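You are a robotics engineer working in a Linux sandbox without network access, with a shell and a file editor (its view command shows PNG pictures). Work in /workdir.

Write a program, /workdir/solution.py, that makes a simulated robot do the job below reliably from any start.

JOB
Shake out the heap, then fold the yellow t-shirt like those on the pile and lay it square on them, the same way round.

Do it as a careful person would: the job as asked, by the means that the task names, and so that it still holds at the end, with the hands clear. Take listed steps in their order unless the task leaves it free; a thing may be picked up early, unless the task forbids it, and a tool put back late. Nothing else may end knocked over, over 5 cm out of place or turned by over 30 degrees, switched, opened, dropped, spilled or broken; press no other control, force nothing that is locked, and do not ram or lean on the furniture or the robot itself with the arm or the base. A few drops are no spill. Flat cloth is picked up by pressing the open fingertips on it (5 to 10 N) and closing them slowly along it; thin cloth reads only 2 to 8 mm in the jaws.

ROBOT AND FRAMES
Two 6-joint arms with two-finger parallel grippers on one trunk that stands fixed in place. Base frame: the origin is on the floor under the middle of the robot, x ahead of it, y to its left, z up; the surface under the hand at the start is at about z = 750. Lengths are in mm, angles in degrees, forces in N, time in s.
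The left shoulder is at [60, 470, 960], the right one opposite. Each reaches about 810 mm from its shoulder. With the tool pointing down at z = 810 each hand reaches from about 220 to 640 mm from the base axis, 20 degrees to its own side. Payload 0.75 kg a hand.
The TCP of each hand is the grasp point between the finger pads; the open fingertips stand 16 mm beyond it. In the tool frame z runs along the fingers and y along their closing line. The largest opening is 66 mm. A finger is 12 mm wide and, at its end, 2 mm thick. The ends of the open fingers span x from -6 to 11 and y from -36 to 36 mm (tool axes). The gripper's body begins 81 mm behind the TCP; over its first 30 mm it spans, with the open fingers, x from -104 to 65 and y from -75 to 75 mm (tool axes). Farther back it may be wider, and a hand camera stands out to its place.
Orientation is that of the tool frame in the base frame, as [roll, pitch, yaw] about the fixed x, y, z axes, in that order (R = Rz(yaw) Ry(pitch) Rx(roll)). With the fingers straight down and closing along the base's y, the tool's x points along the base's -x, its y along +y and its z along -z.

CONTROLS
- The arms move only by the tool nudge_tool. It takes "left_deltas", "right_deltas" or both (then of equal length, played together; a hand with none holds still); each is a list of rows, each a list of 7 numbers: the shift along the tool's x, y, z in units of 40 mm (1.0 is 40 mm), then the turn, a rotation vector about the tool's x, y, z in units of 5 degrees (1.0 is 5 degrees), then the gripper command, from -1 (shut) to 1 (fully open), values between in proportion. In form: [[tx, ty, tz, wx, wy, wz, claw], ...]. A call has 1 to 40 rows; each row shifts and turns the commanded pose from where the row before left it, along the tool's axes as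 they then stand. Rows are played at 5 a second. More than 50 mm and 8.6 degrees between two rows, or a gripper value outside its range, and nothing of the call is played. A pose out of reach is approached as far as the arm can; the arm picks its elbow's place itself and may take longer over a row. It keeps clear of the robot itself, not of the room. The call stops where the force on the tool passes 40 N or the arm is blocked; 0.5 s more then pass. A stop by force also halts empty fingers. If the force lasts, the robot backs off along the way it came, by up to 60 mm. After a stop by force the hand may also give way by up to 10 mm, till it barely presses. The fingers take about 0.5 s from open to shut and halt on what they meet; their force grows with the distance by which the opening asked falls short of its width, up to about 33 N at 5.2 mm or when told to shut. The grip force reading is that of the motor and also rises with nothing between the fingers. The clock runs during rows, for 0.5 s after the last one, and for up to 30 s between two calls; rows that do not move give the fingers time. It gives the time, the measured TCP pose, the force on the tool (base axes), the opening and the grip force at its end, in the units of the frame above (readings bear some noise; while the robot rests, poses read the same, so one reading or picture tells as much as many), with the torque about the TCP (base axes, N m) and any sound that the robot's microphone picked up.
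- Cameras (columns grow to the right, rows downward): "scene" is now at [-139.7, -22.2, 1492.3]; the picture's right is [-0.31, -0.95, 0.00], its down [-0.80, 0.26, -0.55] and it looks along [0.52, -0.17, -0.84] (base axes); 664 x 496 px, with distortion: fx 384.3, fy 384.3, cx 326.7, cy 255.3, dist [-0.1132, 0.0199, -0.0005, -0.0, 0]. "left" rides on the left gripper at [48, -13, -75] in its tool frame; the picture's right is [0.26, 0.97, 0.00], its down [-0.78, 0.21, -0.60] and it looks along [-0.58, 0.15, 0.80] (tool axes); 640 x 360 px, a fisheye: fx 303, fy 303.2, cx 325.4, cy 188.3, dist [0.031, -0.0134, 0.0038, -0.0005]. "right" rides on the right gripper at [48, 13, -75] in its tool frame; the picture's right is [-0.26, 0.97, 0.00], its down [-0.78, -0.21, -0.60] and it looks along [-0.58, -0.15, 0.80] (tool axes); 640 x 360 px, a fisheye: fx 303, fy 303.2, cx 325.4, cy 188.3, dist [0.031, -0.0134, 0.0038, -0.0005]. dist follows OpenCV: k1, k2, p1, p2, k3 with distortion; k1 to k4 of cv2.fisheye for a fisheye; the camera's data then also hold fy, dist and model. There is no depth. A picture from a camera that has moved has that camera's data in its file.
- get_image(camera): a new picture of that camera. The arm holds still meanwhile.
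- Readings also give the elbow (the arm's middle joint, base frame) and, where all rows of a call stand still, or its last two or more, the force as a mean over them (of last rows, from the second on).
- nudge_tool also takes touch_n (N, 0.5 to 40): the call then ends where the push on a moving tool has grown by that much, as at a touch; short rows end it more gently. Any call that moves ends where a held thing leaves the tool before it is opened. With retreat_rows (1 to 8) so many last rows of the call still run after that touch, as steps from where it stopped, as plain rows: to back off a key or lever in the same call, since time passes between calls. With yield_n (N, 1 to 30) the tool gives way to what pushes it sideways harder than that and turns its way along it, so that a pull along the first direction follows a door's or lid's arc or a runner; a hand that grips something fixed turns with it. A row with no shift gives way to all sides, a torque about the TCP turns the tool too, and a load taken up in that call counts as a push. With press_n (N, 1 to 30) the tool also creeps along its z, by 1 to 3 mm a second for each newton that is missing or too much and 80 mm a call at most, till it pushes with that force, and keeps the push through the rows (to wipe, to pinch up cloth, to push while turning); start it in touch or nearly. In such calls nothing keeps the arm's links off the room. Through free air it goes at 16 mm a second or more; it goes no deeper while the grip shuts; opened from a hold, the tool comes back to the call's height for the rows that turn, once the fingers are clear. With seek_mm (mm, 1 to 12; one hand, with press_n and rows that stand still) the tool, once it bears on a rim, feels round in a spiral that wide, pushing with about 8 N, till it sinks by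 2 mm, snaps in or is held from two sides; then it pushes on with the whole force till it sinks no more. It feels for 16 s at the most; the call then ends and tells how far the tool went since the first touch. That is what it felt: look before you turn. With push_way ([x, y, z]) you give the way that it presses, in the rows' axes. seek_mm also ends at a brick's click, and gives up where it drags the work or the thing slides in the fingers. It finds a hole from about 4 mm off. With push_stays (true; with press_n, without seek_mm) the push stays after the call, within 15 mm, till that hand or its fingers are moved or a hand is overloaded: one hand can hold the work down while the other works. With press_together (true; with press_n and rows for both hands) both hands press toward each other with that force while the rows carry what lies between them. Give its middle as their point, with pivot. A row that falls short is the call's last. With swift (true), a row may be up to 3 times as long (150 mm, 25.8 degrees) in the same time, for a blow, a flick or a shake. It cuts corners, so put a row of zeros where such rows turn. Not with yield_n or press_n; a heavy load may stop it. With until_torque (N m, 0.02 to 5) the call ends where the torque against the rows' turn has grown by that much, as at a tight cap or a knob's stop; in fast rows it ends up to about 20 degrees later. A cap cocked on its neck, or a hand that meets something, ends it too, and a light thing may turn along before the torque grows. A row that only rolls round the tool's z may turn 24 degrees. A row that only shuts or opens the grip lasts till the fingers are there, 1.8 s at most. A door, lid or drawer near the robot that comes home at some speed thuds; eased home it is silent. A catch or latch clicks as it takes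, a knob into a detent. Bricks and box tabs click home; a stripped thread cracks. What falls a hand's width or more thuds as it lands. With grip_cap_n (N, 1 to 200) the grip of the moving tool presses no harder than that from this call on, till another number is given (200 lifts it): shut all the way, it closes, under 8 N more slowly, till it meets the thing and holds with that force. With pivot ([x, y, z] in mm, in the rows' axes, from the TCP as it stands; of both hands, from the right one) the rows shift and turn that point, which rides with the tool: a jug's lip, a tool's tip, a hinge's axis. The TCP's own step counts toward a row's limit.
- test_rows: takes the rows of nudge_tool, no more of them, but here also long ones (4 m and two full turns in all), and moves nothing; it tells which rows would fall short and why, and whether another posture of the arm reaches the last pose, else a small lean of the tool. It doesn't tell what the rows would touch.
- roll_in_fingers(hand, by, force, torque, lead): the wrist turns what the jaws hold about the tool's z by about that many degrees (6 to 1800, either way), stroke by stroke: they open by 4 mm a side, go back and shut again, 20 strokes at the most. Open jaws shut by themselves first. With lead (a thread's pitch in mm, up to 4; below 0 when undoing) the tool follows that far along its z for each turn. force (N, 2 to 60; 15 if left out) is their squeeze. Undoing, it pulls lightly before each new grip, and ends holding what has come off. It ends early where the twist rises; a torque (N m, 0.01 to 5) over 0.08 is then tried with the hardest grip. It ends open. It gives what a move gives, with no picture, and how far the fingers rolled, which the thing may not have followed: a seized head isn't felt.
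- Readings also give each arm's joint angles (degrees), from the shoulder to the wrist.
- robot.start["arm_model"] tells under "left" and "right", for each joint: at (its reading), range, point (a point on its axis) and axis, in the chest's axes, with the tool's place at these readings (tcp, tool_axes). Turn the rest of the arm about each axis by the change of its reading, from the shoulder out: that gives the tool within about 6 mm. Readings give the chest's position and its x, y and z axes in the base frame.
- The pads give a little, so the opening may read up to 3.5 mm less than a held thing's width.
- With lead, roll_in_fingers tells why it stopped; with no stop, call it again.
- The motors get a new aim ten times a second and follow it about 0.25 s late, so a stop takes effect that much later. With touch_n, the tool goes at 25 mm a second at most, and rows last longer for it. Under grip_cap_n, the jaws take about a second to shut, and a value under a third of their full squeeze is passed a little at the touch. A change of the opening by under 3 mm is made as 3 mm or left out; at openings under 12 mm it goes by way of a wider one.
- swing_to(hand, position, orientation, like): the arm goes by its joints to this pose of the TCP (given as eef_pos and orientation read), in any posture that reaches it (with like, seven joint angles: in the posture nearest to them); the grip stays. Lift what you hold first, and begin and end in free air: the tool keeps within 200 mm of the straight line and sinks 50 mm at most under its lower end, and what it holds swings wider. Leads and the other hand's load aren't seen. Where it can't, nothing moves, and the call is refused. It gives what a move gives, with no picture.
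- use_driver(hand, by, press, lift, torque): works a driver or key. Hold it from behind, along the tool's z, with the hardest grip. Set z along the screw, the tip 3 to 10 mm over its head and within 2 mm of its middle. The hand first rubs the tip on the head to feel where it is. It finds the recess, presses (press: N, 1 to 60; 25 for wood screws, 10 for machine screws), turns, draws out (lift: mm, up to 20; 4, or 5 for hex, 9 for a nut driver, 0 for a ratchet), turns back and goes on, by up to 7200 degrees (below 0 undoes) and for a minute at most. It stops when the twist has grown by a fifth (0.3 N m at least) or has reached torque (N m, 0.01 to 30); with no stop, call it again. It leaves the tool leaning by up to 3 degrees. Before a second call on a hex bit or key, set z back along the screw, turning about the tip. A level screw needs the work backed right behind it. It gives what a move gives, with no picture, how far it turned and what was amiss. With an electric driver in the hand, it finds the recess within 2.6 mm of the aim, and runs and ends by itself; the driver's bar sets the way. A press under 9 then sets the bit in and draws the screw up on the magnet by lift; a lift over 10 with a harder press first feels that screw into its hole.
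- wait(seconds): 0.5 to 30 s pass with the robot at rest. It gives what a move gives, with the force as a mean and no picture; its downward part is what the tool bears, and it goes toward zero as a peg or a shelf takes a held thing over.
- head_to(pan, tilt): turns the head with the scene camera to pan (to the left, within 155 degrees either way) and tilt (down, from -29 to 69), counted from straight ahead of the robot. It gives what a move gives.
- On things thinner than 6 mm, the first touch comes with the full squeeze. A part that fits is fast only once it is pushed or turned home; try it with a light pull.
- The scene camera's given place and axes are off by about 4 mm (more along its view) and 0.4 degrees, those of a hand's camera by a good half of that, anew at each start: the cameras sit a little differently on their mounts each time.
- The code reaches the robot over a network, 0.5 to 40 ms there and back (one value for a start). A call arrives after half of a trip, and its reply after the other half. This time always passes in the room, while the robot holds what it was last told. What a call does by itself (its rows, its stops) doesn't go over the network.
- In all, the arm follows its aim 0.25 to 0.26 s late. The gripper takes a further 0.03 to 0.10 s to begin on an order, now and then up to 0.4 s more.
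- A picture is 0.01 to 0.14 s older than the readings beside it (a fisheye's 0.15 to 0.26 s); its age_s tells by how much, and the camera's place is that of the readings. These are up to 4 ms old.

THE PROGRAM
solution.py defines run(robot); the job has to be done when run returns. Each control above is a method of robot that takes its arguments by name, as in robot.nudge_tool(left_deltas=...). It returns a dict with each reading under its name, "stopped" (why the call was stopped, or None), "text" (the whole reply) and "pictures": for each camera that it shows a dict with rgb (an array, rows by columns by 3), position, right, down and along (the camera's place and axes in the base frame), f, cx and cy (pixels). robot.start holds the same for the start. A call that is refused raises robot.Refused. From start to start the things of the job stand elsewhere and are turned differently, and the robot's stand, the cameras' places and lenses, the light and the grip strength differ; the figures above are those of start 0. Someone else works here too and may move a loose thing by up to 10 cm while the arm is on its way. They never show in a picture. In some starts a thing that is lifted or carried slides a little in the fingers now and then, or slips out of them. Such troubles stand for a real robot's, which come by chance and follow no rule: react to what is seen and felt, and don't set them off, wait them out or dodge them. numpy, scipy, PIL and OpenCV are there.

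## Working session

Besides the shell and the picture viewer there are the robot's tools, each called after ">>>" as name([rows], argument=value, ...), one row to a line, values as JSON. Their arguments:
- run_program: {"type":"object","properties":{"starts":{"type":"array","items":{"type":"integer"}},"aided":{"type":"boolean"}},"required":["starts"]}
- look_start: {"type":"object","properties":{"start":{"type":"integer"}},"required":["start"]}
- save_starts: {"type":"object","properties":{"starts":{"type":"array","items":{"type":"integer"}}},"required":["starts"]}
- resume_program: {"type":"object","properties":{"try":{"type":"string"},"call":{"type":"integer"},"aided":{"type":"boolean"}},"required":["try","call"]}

Start 0 reads:
clock: 0.0
left_eef_pos: [337.0, 108.2, 1046.9]
left_orientation: [179.0, -0.8, 179.9]
left_contact_force: [0.4, 0.2, -0.6]
left_ft_torque: [-0.01, 0.06, -0.03]
left_gripper_width: 65.9
left_finger_force: 0.0
left_joint angles: [52.6, 20.6, 0.0, 64.3, 0.1, 96.4, 52.4]
left_elbow: [158.0, 342.0, 1220.0]
right_eef_pos: [300.6, -186.7, 1106.4]
right_orientation: [-179.2, -0.6, -179.8]
right_contact_force: [-0.9, 0.3, 0.6]
right_ft_torque: [-0.01, 0.0, -0.02]
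right_gripper_width: 65.9
right_finger_force: 0.1
right_joint angles: [49.7, 3.8, 0.0, 76.4, 0.0, 100.8, 49.4]
right_elbow: [110.9, -409.0, 1254.8]
chest position: [0.1, 0.2, 960.1]
chest axes: [[1.0, 0.0, 0.0], [0.0, 1.0, 0.0], [0.0, 0.0, 1.0]]
head pan, tilt: [-18.2, 56.8]
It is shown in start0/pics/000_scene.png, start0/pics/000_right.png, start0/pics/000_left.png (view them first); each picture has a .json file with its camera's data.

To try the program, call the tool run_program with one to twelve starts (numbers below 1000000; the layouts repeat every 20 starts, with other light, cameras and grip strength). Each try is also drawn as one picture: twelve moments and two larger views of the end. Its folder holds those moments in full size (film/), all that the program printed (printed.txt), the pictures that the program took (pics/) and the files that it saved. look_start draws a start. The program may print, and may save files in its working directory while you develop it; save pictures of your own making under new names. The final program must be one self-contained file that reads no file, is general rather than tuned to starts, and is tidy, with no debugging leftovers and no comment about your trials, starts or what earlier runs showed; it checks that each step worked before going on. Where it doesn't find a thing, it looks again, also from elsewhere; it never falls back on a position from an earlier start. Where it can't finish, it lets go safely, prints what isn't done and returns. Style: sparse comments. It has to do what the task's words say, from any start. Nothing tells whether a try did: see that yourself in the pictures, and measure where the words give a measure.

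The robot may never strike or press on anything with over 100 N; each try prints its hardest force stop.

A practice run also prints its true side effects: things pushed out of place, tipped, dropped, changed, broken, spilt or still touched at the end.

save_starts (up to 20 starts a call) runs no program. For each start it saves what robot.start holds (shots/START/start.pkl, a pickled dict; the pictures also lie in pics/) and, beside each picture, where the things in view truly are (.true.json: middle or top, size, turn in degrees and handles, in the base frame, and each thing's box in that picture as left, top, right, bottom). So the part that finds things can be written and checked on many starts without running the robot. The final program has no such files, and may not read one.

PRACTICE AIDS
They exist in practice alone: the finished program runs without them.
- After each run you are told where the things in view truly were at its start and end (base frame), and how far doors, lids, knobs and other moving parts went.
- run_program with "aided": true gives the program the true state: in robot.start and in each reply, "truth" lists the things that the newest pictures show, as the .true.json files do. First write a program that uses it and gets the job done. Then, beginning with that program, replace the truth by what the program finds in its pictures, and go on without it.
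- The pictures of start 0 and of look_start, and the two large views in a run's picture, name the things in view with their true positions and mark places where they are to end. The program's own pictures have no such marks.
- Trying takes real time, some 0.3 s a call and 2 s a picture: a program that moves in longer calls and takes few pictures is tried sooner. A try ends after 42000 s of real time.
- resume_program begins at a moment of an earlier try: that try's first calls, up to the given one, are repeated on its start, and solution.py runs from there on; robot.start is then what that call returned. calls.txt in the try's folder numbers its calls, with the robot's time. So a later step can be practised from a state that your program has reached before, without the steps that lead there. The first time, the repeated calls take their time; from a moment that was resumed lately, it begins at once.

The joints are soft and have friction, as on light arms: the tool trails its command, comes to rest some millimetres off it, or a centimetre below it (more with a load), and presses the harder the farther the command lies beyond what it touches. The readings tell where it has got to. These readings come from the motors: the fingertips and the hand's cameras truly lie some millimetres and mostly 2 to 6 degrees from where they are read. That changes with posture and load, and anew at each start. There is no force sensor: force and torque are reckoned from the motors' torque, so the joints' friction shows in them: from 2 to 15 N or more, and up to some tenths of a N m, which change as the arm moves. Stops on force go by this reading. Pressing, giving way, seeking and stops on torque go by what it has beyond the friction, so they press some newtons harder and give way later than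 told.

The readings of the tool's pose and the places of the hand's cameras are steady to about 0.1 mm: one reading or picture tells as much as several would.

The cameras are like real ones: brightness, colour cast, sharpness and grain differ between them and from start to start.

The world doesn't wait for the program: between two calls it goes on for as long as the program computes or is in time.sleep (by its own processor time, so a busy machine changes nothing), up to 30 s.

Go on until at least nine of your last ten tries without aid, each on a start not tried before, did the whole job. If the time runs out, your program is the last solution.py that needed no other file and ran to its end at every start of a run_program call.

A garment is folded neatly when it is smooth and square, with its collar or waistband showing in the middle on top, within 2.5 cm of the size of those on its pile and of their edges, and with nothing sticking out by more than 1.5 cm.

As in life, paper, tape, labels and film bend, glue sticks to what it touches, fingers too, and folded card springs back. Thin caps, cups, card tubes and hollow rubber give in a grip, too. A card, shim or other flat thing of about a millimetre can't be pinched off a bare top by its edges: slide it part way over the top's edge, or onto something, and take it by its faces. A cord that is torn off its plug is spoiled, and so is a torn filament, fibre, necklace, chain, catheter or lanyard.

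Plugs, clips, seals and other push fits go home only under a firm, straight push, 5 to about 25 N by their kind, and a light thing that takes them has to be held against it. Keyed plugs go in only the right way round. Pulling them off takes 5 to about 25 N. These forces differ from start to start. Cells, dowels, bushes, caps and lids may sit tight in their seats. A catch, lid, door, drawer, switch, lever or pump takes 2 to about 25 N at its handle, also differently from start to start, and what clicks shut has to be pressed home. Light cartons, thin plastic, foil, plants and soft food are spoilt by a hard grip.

```bash
cd /workdir; ls -laR . | head -50; cat start0/pics/*.json; nproc; free -g; python3 -c "import numpy, scipy, cv2, PIL; print(numpy.__version__, scipy.__version__, cv2.__version__, PIL.__version__)"; python3 --version; pip list 2>/dev/null
```

```text
.:
total 16
drwxr-xr-x  4 agent agent 4096 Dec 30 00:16 .
drwxr-xr-x 22 root  root  4096 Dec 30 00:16 ..
drwxr-xr-x  2 agent agent 4096 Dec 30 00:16 pics
drwxr-xr-x  3 agent agent 4096 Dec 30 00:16 start0

./pics:
total 8
drwxr-xr-x 2 agent agent 4096 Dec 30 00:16 .
drwxr-xr-x 4 agent agent 4096 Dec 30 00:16 ..

./start0:
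total 12
drwxr-xr-x 3 agent agent 4096 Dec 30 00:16 .
drwxr-xr-x 4 agent agent 4096 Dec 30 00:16 ..
drwxr-xr-x 2 agent agent 4096 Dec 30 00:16 pics

./start0/pics:
total 968
drwxr-xr-x 2 agent agent   4096 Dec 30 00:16 .
drwxr-xr-x 3 agent agent   4096 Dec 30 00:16 ..
-rw-r--r-- 1 agent agent    270 Jan  1  1970 000_left.json
-rw-r--r-- 1 agent agent 271661 Jan  1  1970 000_left.png
-rw-r--r-- 1 agent agent    272 Jan  1  1970 000_right.json
-rw-r--r-- 1 agent agent 282971 Jan  1  1970 000_right.png
-rw-r--r-- 1 agent agent    271 Jan  1  1970 000_scene.json
-rw-r--r-- 1 agent agent 405910 Jan  1  1970 000_scene.png
{"position": [290.2, 94.6, 1122.4], "right": [-0.252, 0.9676, 0.0191], "down": [0.7847, 0.1927, 0.5892], "along": [0.5664, 0.1635, -0.8078], "f": 303.0, "cx": 325.4, "cy": 188.3, "fy": 303.2, "dist": [0.031, -0.0134, 0.0038, -0.0005], "model": "fisheye", "age_s": 0.218}{"position": [253.9, -172.2, 1181.2], "right": [0.2542, 0.967, -0.017], "down": [0.7828, -0.1954, 0.5909], "along": [0.568, -0.1635, -0.8066], "f": 303.0, "cx": 325.4, "cy": 188.3, "fy": 303.2, "dist": [0.031, -0.0134, 0.0038, -0.0005], "model": "fisheye", "age_s": 0.188}{"position": [-139.7, -22.2, 1492.3], "right": [-0.313, -0.9497, 0.0], "down": [-0.795, 0.262, -0.5472], "along": [0.5197, -0.1713, -0.837], "f": 384.3, "cx": 326.7, "cy": 255.3, "fy": 384.3, "dist": [-0.1132, 0.0199, -0.0005, -0.0, 0], "model": "radial", "age_s": 0.051}2
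               total        used        free      shared  buff/cache   available
Mem:               3           0           3           0           0           3
Swap:              0           0           0
2.3.5 1.16.1 4.12.0 12.3.0
Python 3.13.15
```

View /workdir/start0/pics/000_scene.png

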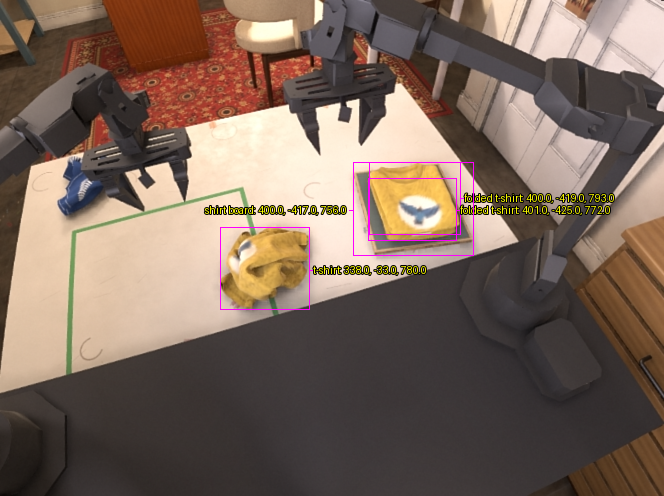

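View /workdir/start0/pics/000_left.png

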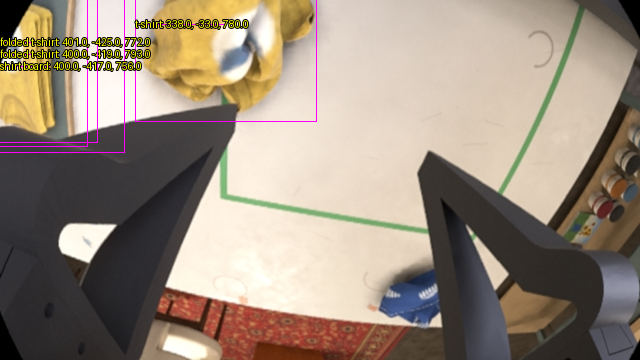

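View /workdir/start0/pics/000_right.png

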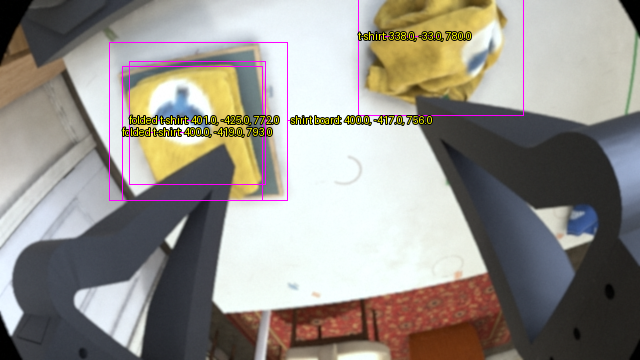

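>>> save_starts(starts=[0,1,2,3,4,5,6,7,8,9,10,11,12,13,14,15,16,17,18,19])

```text
shots/0: start.pkl, pics/000_scene.true.json, pics/000_right.true.json, pics/000_left.true.json
shots/1: start.pkl, pics/000_scene.true.json, pics/000_right.true.json, pics/000_left.true.json
shots/2: start.pkl, pics/000_scene.true.json, pics/000_right.true.json, pics/000_left.true.json
shots/3: start.pkl, pics/000_scene.true.json, pics/000_right.true.json, pics/000_left.true.json
shots/4: start.pkl, pics/000_scene.true.json, pics/000_right.true.json, pics/000_left.true.json
shots/5: start.pkl, pics/000_scene.true.json, pics/000_right.true.json, pics/000_left.true.json
shots/6: start.pkl, pics/000_scene.true.json, pics/000_right.true.json, pics/000_left.true.json
shots/7: start.pkl, pics/000_scene.true.json, pics/000_right.true.json, pics/000_left.true.json
shots/8: start.pkl, pics/000_scene.true.json, pics/000_right.true.json, pics/000_left.true.json
shots/9: start.pkl, pics/000_scene.true.json, pics/000_right.true.json, pics/000_left.true.json
shots/10: start.pkl, pics/000_scene.true.json, pics/000_right.true.json, pics/000_left.true.json
shots/11: start.pkl, pics/000_scene.true.json, pics/000_right.true.json, pics/000_left.true.json
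shots/12: start.pkl, pics/000_scene.true.json, pics/000_right.true.json, pics/000_left.true.json
shots/13: start.pkl, pics/000_scene.true.json, pics/000_right.true.json, pics/000_left.true.json
shots/14: start.pkl, pics/000_scene.true.json, pics/000_right.true.json, pics/000_left.true.json
shots/15: start.pkl, pics/000_scene.true.json, pics/000_right.true.json, pics/000_left.true.json
shots/16: start.pkl, pics/000_scene.true.json, pics/000_right.true.json, pics/000_left.true.json
shots/17: start.pkl, pics/000_scene.true.json, pics/000_right.true.json, pics/000_left.true.json
shots/18: start.pkl, pics/000_scene.true.json, pics/000_right.true.json, pics/000_left.true.json
shots/19: start.pkl, pics/000_scene.true.json, pics/000_right.true.json, pics/000_left.true.json
```

```bash
cd /workdir; ls -R shots | head -40
```

```text
shots:
0
1
10
11
12
13
14
15
16
17
18
19
2
3
4
5
6
7
8
9

shots/0:
pics
start.pkl

shots/0/pics:
000_left.json
000_left.png
000_left.true.json
000_right.json
000_right.png
000_right.true.json
000_scene.json
000_scene.png
000_scene.true.json

shots/1:
pics
start.pkl
```

```bash
cd /workdir; cat shots/0/pics/000_scene.true.json; echo; python3 -c "
import pickle, numpy as np
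d=pickle.load(open('shots/0/start.pkl','rb'))
for k,v in d.items():
    if k=='pictures':
        for c,p in v.items():
            print(c,{a:(b if a!='rgb' else b.shape) for a,b in p.items()})
    else: print(k,':',v)
"
python3 - <<'E'
import json
for s in range(20):
    d=json.load(open(f'/workdir/shots/{s}/pics/000_scene.true.json'))
    print(s, json.dumps(d)[:900])
E
```

```text
{"time_s": 0.0, "things": [{"name": "t-shirt", "centre": [338.0, -33.0, 780.0], "corners": [[392.0, -149.0, 752.0], [447.0, -14.0, 754.0], [304.0, 72.0, 759.0], [238.0, -26.0, 811.0]], "top_z": 850.0, "own_corners": [[312.0, -38.0, 762.0], [333.0, -50.0, 751.0], [383.0, -129.0, 751.0], [327.0, 71.0, 766.0]], "lies_open": 0.22, "neck": [391.0, -21.0, 752.0], "box": [220, 227, 309, 309]}, {"name": "folded t-shirt", "centre": [400.0, -419.0, 793.0], "size": [189.0, 229.0, 21.0], "yaw": -99.0, "tilt": 0, "foot_top_z": [783.0, 804.0], "box": [369, 162, 460, 234]}, {"name": "folded t-shirt", "centre": [401.0, -425.0, 772.0], "size": [189.0, 229.0, 21.0], "yaw": -100.0, "tilt": 0, "foot_top_z": [760.0, 784.0], "box": [368, 178, 456, 240]}, {"name": "shirt board", "centre": [400.0, -417.0, 756.0], "size": [240.0, 260.0, 12.0], "yaw": -99.0, "tilt": 0, "foot_top_z": [750.0, 762.0], "box": [353, 162, 473, 255]}]}
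stopped : None
text : clock: 0.0
left_eef_pos: [337.0, 108.2, 1046.9]
left_orientation: [179.0, -0.8, 179.9]
left_contact_force: [0.4, 0.2, -0.6]
left_ft_torque: [-0.01, 0.06, -0.03]
left_gripper_width: 65.9
left_finger_force: 0.0
left_joint angles: [52.6, 20.6, 0.0, 64.3, 0.1, 96.4, 52.4]
left_elbow: [158.0, 342.0, 1220.0]
right_eef_pos: [300.6, -186.7, 1106.4]
right_orientation: [-179.2, -0.6, -179.8]
right_contact_force: [-0.9, 0.3, 0.6]
right_ft_torque: [-0.01, 0.0, -0.02]
right_gripper_width: 65.9
right_finger_force: 0.1
right_joint angles: [49.7, 3.8, 0.0, 76.4, 0.0, 100.8, 49.4]
right_elbow: [110.9, -409.0, 1254.8]
chest position: [0.1, 0.2, 960.1]
chest axes: [[1.0, 0.0, 0.0], [0.0, 1.0, 0.0], [0.0, 0.0, 1.0]]
head pan, tilt: [-18.2, 56.8]
clock : 0.0
left_eef_pos : [337.0, 108.2, 1046.9]
left_orientation : [179.0, -0.8, 179.9]
left_contact_force : [0.4, 0.2, -0.6]
left_ft_torque : [-0.01, 0.06, -0.03]
left_gripper_width : 65.9
left_finger_force : 0.0
left_joint angles : [52.6, 20.6, 0.0, 64.3, 0.1, 96.4, 52.4]
left_elbow : [158.0, 342.0, 1220.0]
right_eef_pos : [300.6, -186.7, 1106.4]
right_orientation : [-179.2, -0.6, -179.8]
right_contact_force : [-0.9, 0.3, 0.6]
right_ft_torque : [-0.01, 0.0, -0.02]
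right_gripper_width : 65.9
right_finger_force : 0.1
right_joint angles : [49.7, 3.8, 0.0, 76.4, 0.0, 100.8, 49.4]
right_elbow : [110.9, -409.0, 1254.8]
chest position : [0.1, 0.2, 960.1]
chest axes : [[1.0, 0.0, 0.0], [0.0, 1.0, 0.0], [0.0, 0.0, 1.0]]
head pan, tilt : [-18.2, 56.8]
scene {'position': array([-139.7,  -22.2, 1492.3]), 'right': array([-0.313 , -0.9497,  0.    ]), 'down': array([-0.795 ,  0.262 , -0.5472]), 'along': array([ 0.5197, -0.1713, -0.837 ]), 'f': 384.3, 'cx': 326.7, 'cy': 255.3, 'fy': 384.3, 'dist': array([-0.1132,  0.0199, -0.0005, -0.    ,  0.    ]), 'model': 'radial', 'age_s': 0.051, 'rgb': (496, 664, 3)}
right {'position': array([ 253.9, -172.2, 1181.2]), 'right': array([ 0.2542,  0.967 , -0.017 ]), 'down': array([ 0.7828, -0.1954,  0.5909]), 'along': array([ 0.568 , -0.1635, -0.8066]), 'f': 303.0, 'cx': 325.4, 'cy': 188.3, 'fy': 303.2, 'dist': array([ 0.031 , -0.0134,  0.0038, -0.0005]), 'model': 'fisheye', 'age_s': 0.188, 'rgb': (360, 640, 3)}
left {'position': array([ 290.2,   94.6, 1122.4]), 'right': array([-0.252 ,  0.9676,  0.0191]), 'down': array([0.7847, 0.1927, 0.5892]), 'along': array([ 0.5664,  0.1635, -0.8078]), 'f': 303.0, 'cx': 325.4, 'cy': 188.3, 'fy': 303.2, 'dist': array([ 0.031 , -0.0134,  0.0038, -0.0005]), 'model': 'fisheye', 'age_s': 0.218, 'rgb': (360, 640, 3)}
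arm_model : {'left': {'at': [52.56, 20.59, 0.01, 64.27, 0.05, 96.4, 52.37], 'range': [[-175.0, 175.0], [-104.0, 70.0], [0.0, 0.0], [2.0, 178.0], [-175.0, 175.0], [-105.0, 126.0], [-175.0, 175.0]], 'point': [[60.0, 470.0, -48.1], [60.0, 470.0, 0.0], [60.0, 470.0, 0.0], [158.0, 341.9, 259.9], [279.1, 183.8, 277.8], [339.7, 104.7, 286.7], [338.2, 106.5, 182.0]], 'axis': [[0.0, 0.0, -1.0], [0.794, 0.6079, 0.0], [0.0, 0.0, 0.0], [0.794, 0.6079, 0.0], [-0.6054, 0.7909, -0.0895], [0.7941, 0.6078, -0.0009], [0.0141, -0.017, 0.9998]], 'slides': [False, False, False, False, False, False, False], 'tcp': [336.9, 108.1, 87.0], 'tool_axes': [[-0.9999, 0.0025, 0.0134], [0.0028, 0.9999, 0.017], [-0.0133, 0.017, -0.9998]]}, 'right': {'at': [49.66, 3.83, 0.0, 76.44, 0.0, 100.78, 49.45], 'range': [[-175.0, 175.0], [-104.0, 70.0], [0.0, 0.0], [2.0, 178.0], [-175.0, 175.0], [-105.0, 126.0], [-175.0, 175.0]], 'point': [[60.0, -470.0, -48.0], [60.0, -470.0, 0.0], [60.0, -470.0, 0.0], [111.4, -409.4, 295.3], [239.1, -259.2, 329.1], [302.9, -184.1, 346.0], [301.6, -185.5, 241.3]], 'axis': [[0.0, 0.0, 1.0], [-0.7622, 0.6474, 0.0], [0.0, 0.0, 0.0], [-0.7622, 0.6474, 0.0], [0.638, 0.7512, 0.169], [-0.7622, 0.6474, 0.0], [-0.0118, -0.014, -0.9998]], 'slides': [False, False, False, False, False, False, False], 'tcp': [300.6, -186.8, 146.3], 'tool_axes': [[-0.9999, -0.0028, 0.0111], [-0.003, 0.9999, -0.0139], [-0.011, -0.014, -0.9998]]}}
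0 {"time_s": 0.0, "things": [{"name": "t-shirt", "centre": [338.0, -33.0, 780.0], "corners": [[392.0, -149.0, 752.0], [447.0, -14.0, 754.0], [304.0, 72.0, 759.0], [238.0, -26.0, 811.0]], "top_z": 850.0, "own_corners": [[312.0, -38.0, 762.0], [333.0, -50.0, 751.0], [383.0, -129.0, 751.0], [327.0, 71.0, 766.0]], "lies_open": 0.22, "neck": [391.0, -21.0, 752.0], "box": [220, 227, 309, 309]}, {"name": "folded t-shirt", "centre": [400.0, -419.0, 793.0], "size": [189.0, 229.0, 21.0], "yaw": -99.0, "tilt": 0, "foot_top_z": [783.0, 804.0], "box": [369, 162, 460, 234]}, {"name": "folded t-shirt", "centre": [401.0, -425.0, 772.0], "size": [189.0, 229.0, 21.0], "yaw": -100.0, "tilt": 0, "foot_top_z": [760.0, 784.0], "box": [368, 178, 456, 240]}, {"name": "shirt board", "centre": [400.0, -417.0, 756.0], "size": [240.0, 260.0, 12.0], "yaw": -99.0, "tilt": 0, "foot_top_z": [750.0, 762.0], "box": [353, 1
1 {"time_s": 0.0, "things": [{"name": "t-shirt", "centre": [488.0, -6.0, 780.0], "corners": [[535.0, -125.0, 752.0], [595.0, 17.0, 751.0], [461.0, 101.0, 759.0], [389.0, 8.0, 811.0]], "top_z": 850.0, "own_corners": [[462.0, -9.0, 762.0], [482.0, -23.0, 751.0], [527.0, -105.0, 751.0], [484.0, 98.0, 766.0]], "lies_open": 0.22, "neck": [542.0, 2.0, 752.0], "box": [216, 269, 292, 329]}, {"name": "folded t-shirt", "centre": [458.0, -376.0, 793.0], "size": [189.0, 229.0, 21.0], "yaw": -65.0, "tilt": 0, "foot_top_z": [783.0, 804.0], "box": [338, 238, 426, 303]}, {"name": "folded t-shirt", "centre": [459.0, -378.0, 772.0], "size": [189.0, 229.0, 21.0], "yaw": -66.0, "tilt": 0, "foot_top_z": [760.0, 784.0], "box": [338, 268, 425, 309]}, {"name": "shirt board", "centre": [457.0, -375.0, 756.0], "size": [240.0, 260.0, 12.0], "yaw": -65.0, "tilt": 0, "foot_top_z": [750.0, 762.0], "box": [321, 236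, 438
2 {"time_s": 0.0, "things": [{"name": "t-shirt", "centre": [489.0, 43.0, 780.0], "corners": [[550.0, -70.0, 752.0], [598.0, 67.0, 754.0], [450.0, 146.0, 759.0], [390.0, 45.0, 811.0]], "top_z": 850.0, "own_corners": [[464.0, 37.0, 762.0], [485.0, 25.0, 751.0], [540.0, -51.0, 751.0], [473.0, 146.0, 766.0]], "lies_open": 0.22, "neck": [543.0, 57.0, 752.0], "box": [236, 271, 304, 326]}, {"name": "folded t-shirt", "centre": [426.0, -332.0, 793.0], "size": [189.0, 229.0, 21.0], "yaw": -120.0, "tilt": 0, "foot_top_z": [783.0, 804.0], "box": [360, 259, 427, 322]}, {"name": "folded t-shirt", "centre": [426.0, -328.0, 772.0], "size": [189.0, 229.0, 21.0], "yaw": -122.0, "tilt": 0, "foot_top_z": [760.0, 784.0], "box": [358, 278, 416, 327]}, {"name": "shirt board", "centre": [427.0, -331.0, 756.0], "size": [240.0, 260.0, 12.0], "yaw": -121.0, "tilt": 0, "foot_top_z": [750.0, 762.0], "box": [343, 257, 
3 {"time_s": 0.0, "things": [{"name": "t-shirt", "centre": [410.0, -9.0, 780.0], "corners": [[324.0, -59.0, 811.0], [521.0, -74.0, 752.0], [480.0, 75.0, 751.0], [323.0, 58.0, 759.0]], "top_z": 850.0, "own_corners": [[392.0, -28.0, 762.0], [416.0, -27.0, 751.0], [502.0, -63.0, 751.0], [343.0, 70.0, 766.0]], "lies_open": 0.21, "neck": [448.0, 31.0, 752.0], "box": [249, 264, 317, 333]}, {"name": "folded t-shirt", "centre": [420.0, -435.0, 793.0], "size": [189.0, 229.0, 21.0], "yaw": -60.0, "tilt": 0, "foot_top_z": [783.0, 804.0], "box": [387, 234, 475, 302]}, {"name": "folded t-shirt", "centre": [420.0, -437.0, 772.0], "size": [189.0, 229.0, 21.0], "yaw": -62.0, "tilt": 0, "foot_top_z": [760.0, 784.0], "box": [386, 263, 473, 308]}, {"name": "shirt board", "centre": [419.0, -434.0, 756.0], "size": [240.0, 260.0, 12.0], "yaw": -61.0, "tilt": 0, "foot_top_z": [750.0, 762.0], "box": [367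, 231, 48
4 {"time_s": 0.0, "things": [{"name": "t-shirt", "centre": [422.0, 59.0, 780.0], "corners": [[508.0, -37.0, 752.0], [515.0, 117.0, 751.0], [360.0, 150.0, 759.0], [325.0, 38.0, 811.0]], "top_z": 850.0, "own_corners": [[399.0, 47.0, 762.0], [423.0, 40.0, 751.0], [493.0, -21.0, 751.0], [383.0, 155.0, 766.0]], "lies_open": 0.22, "neck": [471.0, 85.0, 752.0], "box": [342, 222, 420, 281]}, {"name": "folded t-shirt", "centre": [456.0, -353.0, 793.0], "size": [189.0, 229.0, 21.0], "yaw": -64.0, "tilt": 0, "foot_top_z": [783.0, 804.0], "box": [495, 242, 587, 319]}, {"name": "folded t-shirt", "centre": [456.0, -356.0, 772.0], "size": [189.0, 229.0, 21.0], "yaw": -65.0, "tilt": 0, "foot_top_z": [760.0, 784.0], "box": [492, 255, 582, 323]}, {"name": "shirt board", "centre": [455.0, -352.0, 756.0], "size": [240.0, 260.0, 12.0], "yaw": -65.0, "tilt": 0, "foot_top_z": [750.0, 762.0], "box": [473, 241, 59
5 {"time_s": 0.0, "things": [{"name": "t-shirt", "centre": [483.0, 81.0, 780.0], "corners": [[559.0, -22.0, 752.0], [586.0, 121.0, 754.0], [429.0, 177.0, 759.0], [384.0, 68.0, 811.0]], "top_z": 850.0, "own_corners": [[458.0, 71.0, 762.0], [481.0, 63.0, 751.0], [546.0, -4.0, 751.0], [451.0, 180.0, 766.0]], "lies_open": 0.22, "neck": [533.0, 103.0, 752.0], "box": [271, 199, 345, 255]}, {"name": "folded t-shirt", "centre": [436.0, -307.0, 793.0], "size": [189.0, 229.0, 21.0], "yaw": -93.0, "tilt": 0, "foot_top_z": [783.0, 804.0], "box": [416, 206, 489, 272]}, {"name": "folded t-shirt", "centre": [437.0, -309.0, 772.0], "size": [189.0, 229.0, 21.0], "yaw": -94.0, "tilt": 0, "foot_top_z": [760.0, 784.0], "box": [414, 213, 485, 277]}, {"name": "shirt board", "centre": [435.0, -306.0, 756.0], "size": [240.0, 260.0, 12.0], "yaw": -93.0, "tilt": 0, "foot_top_z": [750.0, 762.0], "box":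 [402, 205, 49
6 {"time_s": 0.0, "things": [{"name": "t-shirt", "centre": [400.0, 83.0, 780.0], "corners": [[305.0, 52.0, 811.0], [495.0, -3.0, 752.0], [486.0, 151.0, 751.0], [329.0, 167.0, 759.0]], "top_z": 850.0, "own_corners": [[378.0, 69.0, 762.0], [402.0, 65.0, 751.0], [479.0, 12.0, 751.0], [351.0, 175.0, 766.0]], "lies_open": 0.22, "neck": [445.0, 114.0, 752.0], "box": [289, 250, 363, 314]}, {"name": "folded t-shirt", "centre": [496.0, -312.0, 793.0], "size": [189.0, 229.0, 21.0], "yaw": -116.0, "tilt": 0, "foot_top_z": [783.0, 804.0], "box": [434, 230, 515, 304]}, {"name": "folded t-shirt", "centre": [496.0, -307.0, 772.0], "size": [189.0, 229.0, 21.0], "yaw": -117.0, "tilt": 0, "foot_top_z": [760.0, 784.0], "box": [431, 250, 491, 309]}, {"name": "shirt board", "centre": [497.0, -311.0, 756.0], "size": [240.0, 260.0, 12.0], "yaw": -117.0, "tilt": 0, "foot_top_z": [750.0, 762.0], "box": [413, 231, 
7 {"time_s": 0.0, "things": [{"name": "t-shirt", "centre": [362.0, -95.0, 780.0], "corners": [[404.0, -216.0, 752.0], [473.0, -88.0, 754.0], [339.0, 13.0, 759.0], [264.0, -78.0, 811.0]], "top_z": 850.0, "own_corners": [[336.0, -97.0, 762.0], [355.0, -112.0, 751.0], [397.0, -195.0, 751.0], [362.0, 9.0, 766.0]], "lies_open": 0.22, "neck": [417.0, -89.0, 752.0], "box": [231, 194, 312, 265]}, {"name": "folded t-shirt", "centre": [371.0, -383.0, 793.0], "size": [189.0, 229.0, 21.0], "yaw": -73.0, "tilt": 0, "foot_top_z": [783.0, 804.0], "box": [329, 148, 427, 225]}, {"name": "folded t-shirt", "centre": [373.0, -379.0, 772.0], "size": [189.0, 229.0, 21.0], "yaw": -74.0, "tilt": 0, "foot_top_z": [760.0, 784.0], "box": [329, 181, 425, 230]}, {"name": "shirt board", "centre": [371.0, -382.0, 756.0], "size": [240.0, 260.0, 12.0], "yaw": -74.0, "tilt": 0, "foot_top_z": [750.0, 762.0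], "box": [309, 14
8 {"time_s": 0.0, "things": [{"name": "t-shirt", "centre": [401.0, -93.0, 780.0], "corners": [[433.0, -215.0, 764.0], [510.0, -88.0, 751.0], [391.0, 16.0, 759.0], [305.0, -65.0, 811.0]], "top_z": 850.0, "own_corners": [[374.0, -93.0, 762.0], [392.0, -110.0, 751.0], [423.0, -196.0, 751.0], [413.0, 10.0, 766.0]], "lies_open": 0.22, "neck": [455.0, -95.0, 752.0], "box": [312, 273, 397, 332]}, {"name": "folded t-shirt", "centre": [468.0, -339.0, 793.0], "size": [189.0, 229.0, 21.0], "yaw": -93.0, "tilt": 0, "foot_top_z": [783.0, 804.0], "box": [403, 247, 480, 310]}, {"name": "folded t-shirt", "centre": [469.0, -340.0, 772.0], "size": [189.0, 229.0, 21.0], "yaw": -94.0, "tilt": 0, "foot_top_z": [760.0, 784.0], "box": [402, 255, 477, 316]}, {"name": "shirt board", "centre": [467.0, -337.0, 756.0], "size": [240.0, 260.0, 12.0], "yaw": -93.0, "tilt": 0, "foot_top_z": [750.0, 762.0], "box": [390, 2
9 {"time_s": 0.0, "things": [{"name": "t-shirt", "centre": [445.0, -23.0, 780.0], "corners": [[497.0, -140.0, 752.0], [550.0, 5.0, 751.0], [413.0, 83.0, 759.0], [345.0, -14.0, 811.0]], "top_z": 850.0, "own_corners": [[419.0, -27.0, 762.0], [439.0, -40.0, 751.0], [488.0, -120.0, 751.0], [436.0, 81.0, 766.0]], "lies_open": 0.22, "neck": [499.0, -13.0, 752.0], "box": [220, 249, 294, 312]}, {"name": "folded t-shirt", "centre": [382.0, -354.0, 793.0], "size": [189.0, 229.0, 21.0], "yaw": -94.0, "tilt": 0, "foot_top_z": [783.0, 804.0], "box": [339, 227, 422, 294]}, {"name": "folded t-shirt", "centre": [384.0, -356.0, 772.0], "size": [189.0, 229.0, 21.0], "yaw": -95.0, "tilt": 0, "foot_top_z": [760.0, 784.0], "box": [338, 245, 420, 300]}, {"name": "shirt board", "centre": [382.0, -352.0, 756.0], "size": [240.0, 260.0, 12.0], "yaw": -94.0, "tilt": 0, "foot_top_z": [750.0, 762.0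], "box": [325, 225,
10 {"time_s": 0.0, "things": [{"name": "t-shirt", "centre": [458.0, 145.0, 780.0], "corners": [[564.0, 73.0, 752.0], [522.0, 231.0, 756.0], [374.0, 217.0, 759.0], [369.0, 99.0, 811.0]], "top_z": 850.0, "own_corners": [[438.0, 127.0, 762.0], [462.0, 127.0, 751.0], [546.0, 86.0, 751.0], [395.0, 228.0, 766.0]], "lies_open": 0.22, "neck": [498.0, 182.0, 752.0], "box": [264, 233, 334, 297]}, {"name": "folded t-shirt", "centre": [625.0, -95.0, 793.0], "size": [189.0, 229.0, 21.0], "yaw": -11.0, "tilt": 0, "foot_top_z": [783.0, 804.0], "box": [349, 195, 430, 247]}, {"name": "folded t-shirt", "centre": [626.0, -97.0, 772.0], "size": [189.0, 229.0, 21.0], "yaw": -12.0, "tilt": 0, "foot_top_z": [760.0, 784.0], "box": [352, 225, 429, 253]}, {"name": "shirt board", "centre": [624.0, -95.0, 756.0], "size": [240.0, 260.0, 12.0], "yaw": -11.0, "tilt": 0, "foot_top_z": [750.0, 762.0], "box": [335, 208, 436
11 {"time_s": 0.0, "things": [{"name": "t-shirt", "centre": [330.0, 48.0, 780.0], "corners": [[409.0, -53.0, 752.0], [432.0, 90.0, 754.0], [273.0, 142.0, 759.0], [231.0, 32.0, 811.0]], "top_z": 851.0, "own_corners": [[306.0, 37.0, 762.0], [329.0, 30.0, 751.0], [395.0, -36.0, 751.0], [296.0, 146.0, 766.0]], "lies_open": 0.22, "neck": [380.0, 71.0, 752.0], "box": [331, 160, 421, 228]}, {"name": "folded t-shirt", "centre": [424.0, -392.0, 793.0], "size": [189.0, 229.0, 21.0], "yaw": -80.0, "tilt": 0, "foot_top_z": [783.0, 804.0], "box": [522, 168, 601, 252]}, {"name": "folded t-shirt", "centre": [427.0, -385.0, 772.0], "size": [189.0, 229.0, 21.0], "yaw": -81.0, "tilt": 0, "foot_top_z": [760.0, 784.0], "box": [518, 176, 592, 258]}, {"name": "shirt board", "centre": [423.0, -391.0, 756.0], "size": [240.0, 260.0, 12.0], "yaw": -80.0, "tilt": 0, "foot_top_z": [750.0, 762.0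], "box": [502, 166, 605
12 {"time_s": 0.0, "things": [{"name": "t-shirt", "centre": [497.0, 61.0, 780.0], "corners": [[558.0, -52.0, 752.0], [606.0, 85.0, 754.0], [458.0, 164.0, 759.0], [398.0, 63.0, 811.0]], "top_z": 850.0, "own_corners": [[472.0, 55.0, 762.0], [493.0, 43.0, 751.0], [548.0, -33.0, 751.0], [481.0, 164.0, 766.0]], "lies_open": 0.22, "neck": [551.0, 75.0, 752.0], "box": [362, 308, 439, 362]}, {"name": "folded t-shirt", "centre": [419.0, -235.0, 793.0], "size": [189.0, 229.0, 21.0], "yaw": -62.0, "tilt": 0, "foot_top_z": [783.0, 804.0], "box": [457, 345, 560, 432]}, {"name": "folded t-shirt", "centre": [419.0, -237.0, 772.0], "size": [189.0, 229.0, 21.0], "yaw": -63.0, "tilt": 0, "foot_top_z": [760.0, 784.0], "box": [455, 357, 555, 437]}, {"name": "shirt board", "centre": [418.0, -234.0, 756.0], "size": [240.0, 260.0, 12.0], "yaw": -63.0, "tilt": 0, "foot_top_z": [750.0, 762.0], "box": [437, 343, 573
13 {"time_s": 0.0, "things": [{"name": "t-shirt", "centre": [505.0, 41.0, 780.0], "corners": [[548.0, -80.0, 752.0], [616.0, 49.0, 754.0], [481.0, 149.0, 759.0], [407.0, 58.0, 812.0]], "top_z": 850.0, "own_corners": [[479.0, 39.0, 762.0], [498.0, 24.0, 751.0], [541.0, -59.0, 751.0], [504.0, 145.0, 766.0]], "lies_open": 0.22, "neck": [560.0, 47.0, 752.0], "box": [359, 223, 442, 279]}, {"name": "folded t-shirt", "centre": [471.0, -340.0, 793.0], "size": [189.0, 229.0, 21.0], "yaw": -66.0, "tilt": 0, "foot_top_z": [783.0, 804.0], "box": [496, 260, 590, 336]}, {"name": "folded t-shirt", "centre": [472.0, -341.0, 772.0], "size": [189.0, 229.0, 21.0], "yaw": -68.0, "tilt": 0, "foot_top_z": [760.0, 784.0], "box": [493, 270, 584, 341]}, {"name": "shirt board", "centre": [470.0, -339.0, 756.0], "size": [240.0, 260.0, 12.0], "yaw": -67.0, "tilt": 0, "foot_top_z": [750.0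, 762.0], "box": [475, 260, 599
14 {"time_s": 0.0, "things": [{"name": "t-shirt", "centre": [444.0, -133.0, 780.0], "corners": [[525.0, -232.0, 752.0], [538.0, -79.0, 751.0], [385.0, -40.0, 759.0], [345.0, -151.0, 811.0]], "top_z": 851.0, "own_corners": [[420.0, -144.0, 762.0], [443.0, -152.0, 751.0], [511.0, -215.0, 751.0], [408.0, -36.0, 766.0]], "lies_open": 0.22, "neck": [493.0, -109.0, 752.0], "box": [266, 292, 344, 368]}, {"name": "folded t-shirt", "centre": [383.0, -439.0, 793.0], "size": [189.0, 229.0, 21.0], "yaw": -80.0, "tilt": 0, "foot_top_z": [783.0, 804.0], "box": [385, 272, 493, 355]}, {"name": "folded t-shirt", "centre": [386.0, -432.0, 772.0], "size": [189.0, 229.0, 21.0], "yaw": -81.0, "tilt": 0, "foot_top_z": [760.0, 784.0], "box": [384, 297, 491, 362]}, {"name": "shirt board", "centre": [382.0, -438.0, 756.0], "size": [240.0, 260.0, 12.0], "yaw": -80.0, "tilt": 0, "foot_top_z": [750.0, 762.0], "box": [
15 {"time_s": 0.0, "things": [{"name": "t-shirt", "centre": [384.0, 27.0, 780.0], "corners": [[464.0, -73.0, 752.0], [479.0, 80.0, 751.0], [326.0, 121.0, 759.0], [285.0, 10.0, 811.0]], "top_z": 850.0, "own_corners": [[360.0, 16.0, 762.0], [383.0, 8.0, 751.0], [450.0, -56.0, 751.0], [349.0, 125.0, 766.0]], "lies_open": 0.22, "neck": [433.0, 50.0, 752.0], "box": [356, 261, 447, 332]}, {"name": "folded t-shirt", "centre": [485.0, -301.0, 793.0], "size": [189.0, 229.0, 21.0], "yaw": -60.0, "tilt": 0, "foot_top_z": [783.0, 804.0], "box": [497, 261, 602, 342]}, {"name": "folded t-shirt", "centre": [485.0, -304.0, 772.0], "size": [189.0, 229.0, 21.0], "yaw": -61.0, "tilt": 0, "foot_top_z": [760.0, 784.0], "box": [495, 272, 597, 348]}, {"name": "shirt board", "centre": [484.0, -300.0, 756.0], "size": [240.0, 260.0, 12.0], "yaw": -60.0, "tilt": 0, "foot_top_z":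 [750.0, 762.0], "box": [473, 258, 614,
16 {"time_s": 0.0, "things": [{"name": "t-shirt", "centre": [374.0, 48.0, 780.0], "corners": [[464.0, -44.0, 752.0], [464.0, 110.0, 751.0], [308.0, 135.0, 759.0], [278.0, 21.0, 811.0]], "top_z": 850.0, "own_corners": [[351.0, 34.0, 762.0], [375.0, 29.0, 751.0], [449.0, -28.0, 751.0], [330.0, 142.0, 766.0]], "lies_open": 0.22, "neck": [421.0, 76.0, 752.0], "box": [233, 188, 307, 260]}, {"name": "folded t-shirt", "centre": [493.0, -350.0, 793.0], "size": [189.0, 229.0, 21.0], "yaw": -104.0, "tilt": 0, "foot_top_z": [783.0, 804.0], "box": [377, 130, 445, 192]}, {"name": "folded t-shirt", "centre": [494.0, -352.0, 772.0], "size": [189.0, 229.0, 21.0], "yaw": -105.0, "tilt": 0, "foot_top_z": [760.0, 784.0], "box": [375, 139, 441, 198]}, {"name": "shirt board", "centre": [493.0, -348.0, 756.0], "size": [240.0, 260.0, 12.0], "yaw": -104.0, "tilt": 0, "foot_top_z": [750.0, 762.0], "box": [362, 133,
17 {"time_s": 0.0, "things": [{"name": "t-shirt", "centre": [382.0, 61.0, 780.0], "corners": [[288.0, 27.0, 811.0], [478.0, -24.0, 752.0], [475.0, 121.0, 754.0], [309.0, 143.0, 759.0]], "top_z": 850.0, "own_corners": [[360.0, 46.0, 762.0], [384.0, 42.0, 751.0], [462.0, -10.0, 751.0], [331.0, 151.0, 766.0]], "lies_open": 0.22, "neck": [427.0, 92.0, 752.0], "box": [313, 295, 385, 359]}, {"name": "folded t-shirt", "centre": [408.0, -328.0, 793.0], "size": [189.0, 229.0, 21.0], "yaw": -86.0, "tilt": 0, "foot_top_z": [783.0, 804.0], "box": [457, 299, 539, 378]}, {"name": "folded t-shirt", "centre": [412.0, -325.0, 772.0], "size": [189.0, 229.0, 21.0], "yaw": -88.0, "tilt": 0, "foot_top_z": [760.0, 784.0], "box": [454, 306, 534, 383]}, {"name": "shirt board", "centre": [407.0, -327.0, 756.0], "size": [240.0, 260.0, 12.0], "yaw": -87.0, "tilt": 0, "foot_top_z":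 [750.0, 762.0], "box": [440, 297, 55
18 {"time_s": 0.0, "things": [{"name": "t-shirt", "centre": [423.0, 74.0, 780.0], "corners": [[482.0, -40.0, 752.0], [528.0, 107.0, 751.0], [386.0, 178.0, 759.0], [324.0, 78.0, 811.0]], "top_z": 850.0, "own_corners": [[398.0, 69.0, 762.0], [419.0, 57.0, 751.0], [472.0, -20.0, 751.0], [410.0, 177.0, 766.0]], "lies_open": 0.22, "neck": [477.0, 87.0, 752.0], "box": [325, 259, 417, 323]}, {"name": "folded t-shirt", "centre": [503.0, -331.0, 793.0], "size": [189.0, 229.0, 21.0], "yaw": -106.0, "tilt": 0, "foot_top_z": [783.0, 804.0], "box": [494, 261, 579, 350]}, {"name": "folded t-shirt", "centre": [503.0, -332.0, 772.0], "size": [189.0, 229.0, 21.0], "yaw": -107.0, "tilt": 0, "foot_top_z": [760.0, 784.0], "box": [488, 266, 561, 354]}, {"name": "shirt board", "centre": [503.0, -329.0, 756.0], "size": [240.0, 260.0, 12.0], "yaw": -107.0, "tilt": 0, "foot_top_z": [750.0, 762.0], "box": [468, 254,
19 {"time_s": 0.0, "things": [{"name": "t-shirt", "centre": [450.0, -186.0, 780.0], "corners": [[476.0, -312.0, 752.0], [559.0, -182.0, 751.0], [440.0, -77.0, 759.0], [354.0, -157.0, 811.0]], "top_z": 850.0, "own_corners": [[423.0, -186.0, 762.0], [441.0, -203.0, 751.0], [472.0, -290.0, 751.0], [462.0, -83.0, 766.0]], "lies_open": 0.22, "neck": [504.0, -188.0, 752.0], "box": [207, 263, 290, 334]}, {"name": "folded t-shirt", "centre": [401.0, -467.0, 793.0], "size": [189.0, 229.0, 21.0], "yaw": -90.0, "tilt": 0, "foot_top_z": [783.0, 804.0], "box": [310, 222, 407, 295]}, {"name": "folded t-shirt", "centre": [403.0, -467.0, 772.0], "size": [189.0, 229.0, 21.0], "yaw": -91.0, "tilt": 0, "foot_top_z": [760.0, 784.0], "box": [310, 251, 406, 302]}, {"name": "shirt board", "centre": [401.0, -466.0, 756.0], "size": [240.0, 260.0, 12.0], "yaw": -91.0, "tilt":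 0, "foot_top_z": [750.0, 762.0], "box": 
```

```bash
cd /workdir; mkdir -p tmp; python3 - <<'E'
import cv2, numpy as np
for k in range(2):
    ims=[]
    for s in range(k*10,k*10+10):
        im=cv2.imread(f'shots/{s}/pics/000_scene.png')
        im=cv2.resize(im,(498,372),interpolation=cv2.INTER_AREA)
        cv2.putText(im,str(s),(5,25),0,0.9,(0,255,255),2)
        ims.append(im)
    ims+= [np.zeros_like(ims[0])]*2
    cv2.imwrite(f'tmp/m{k}.png',np.vstack([np.hstack(ims[i*4:i*4+4]) for i in range(3)]))
E
```

```text
(no output)
```

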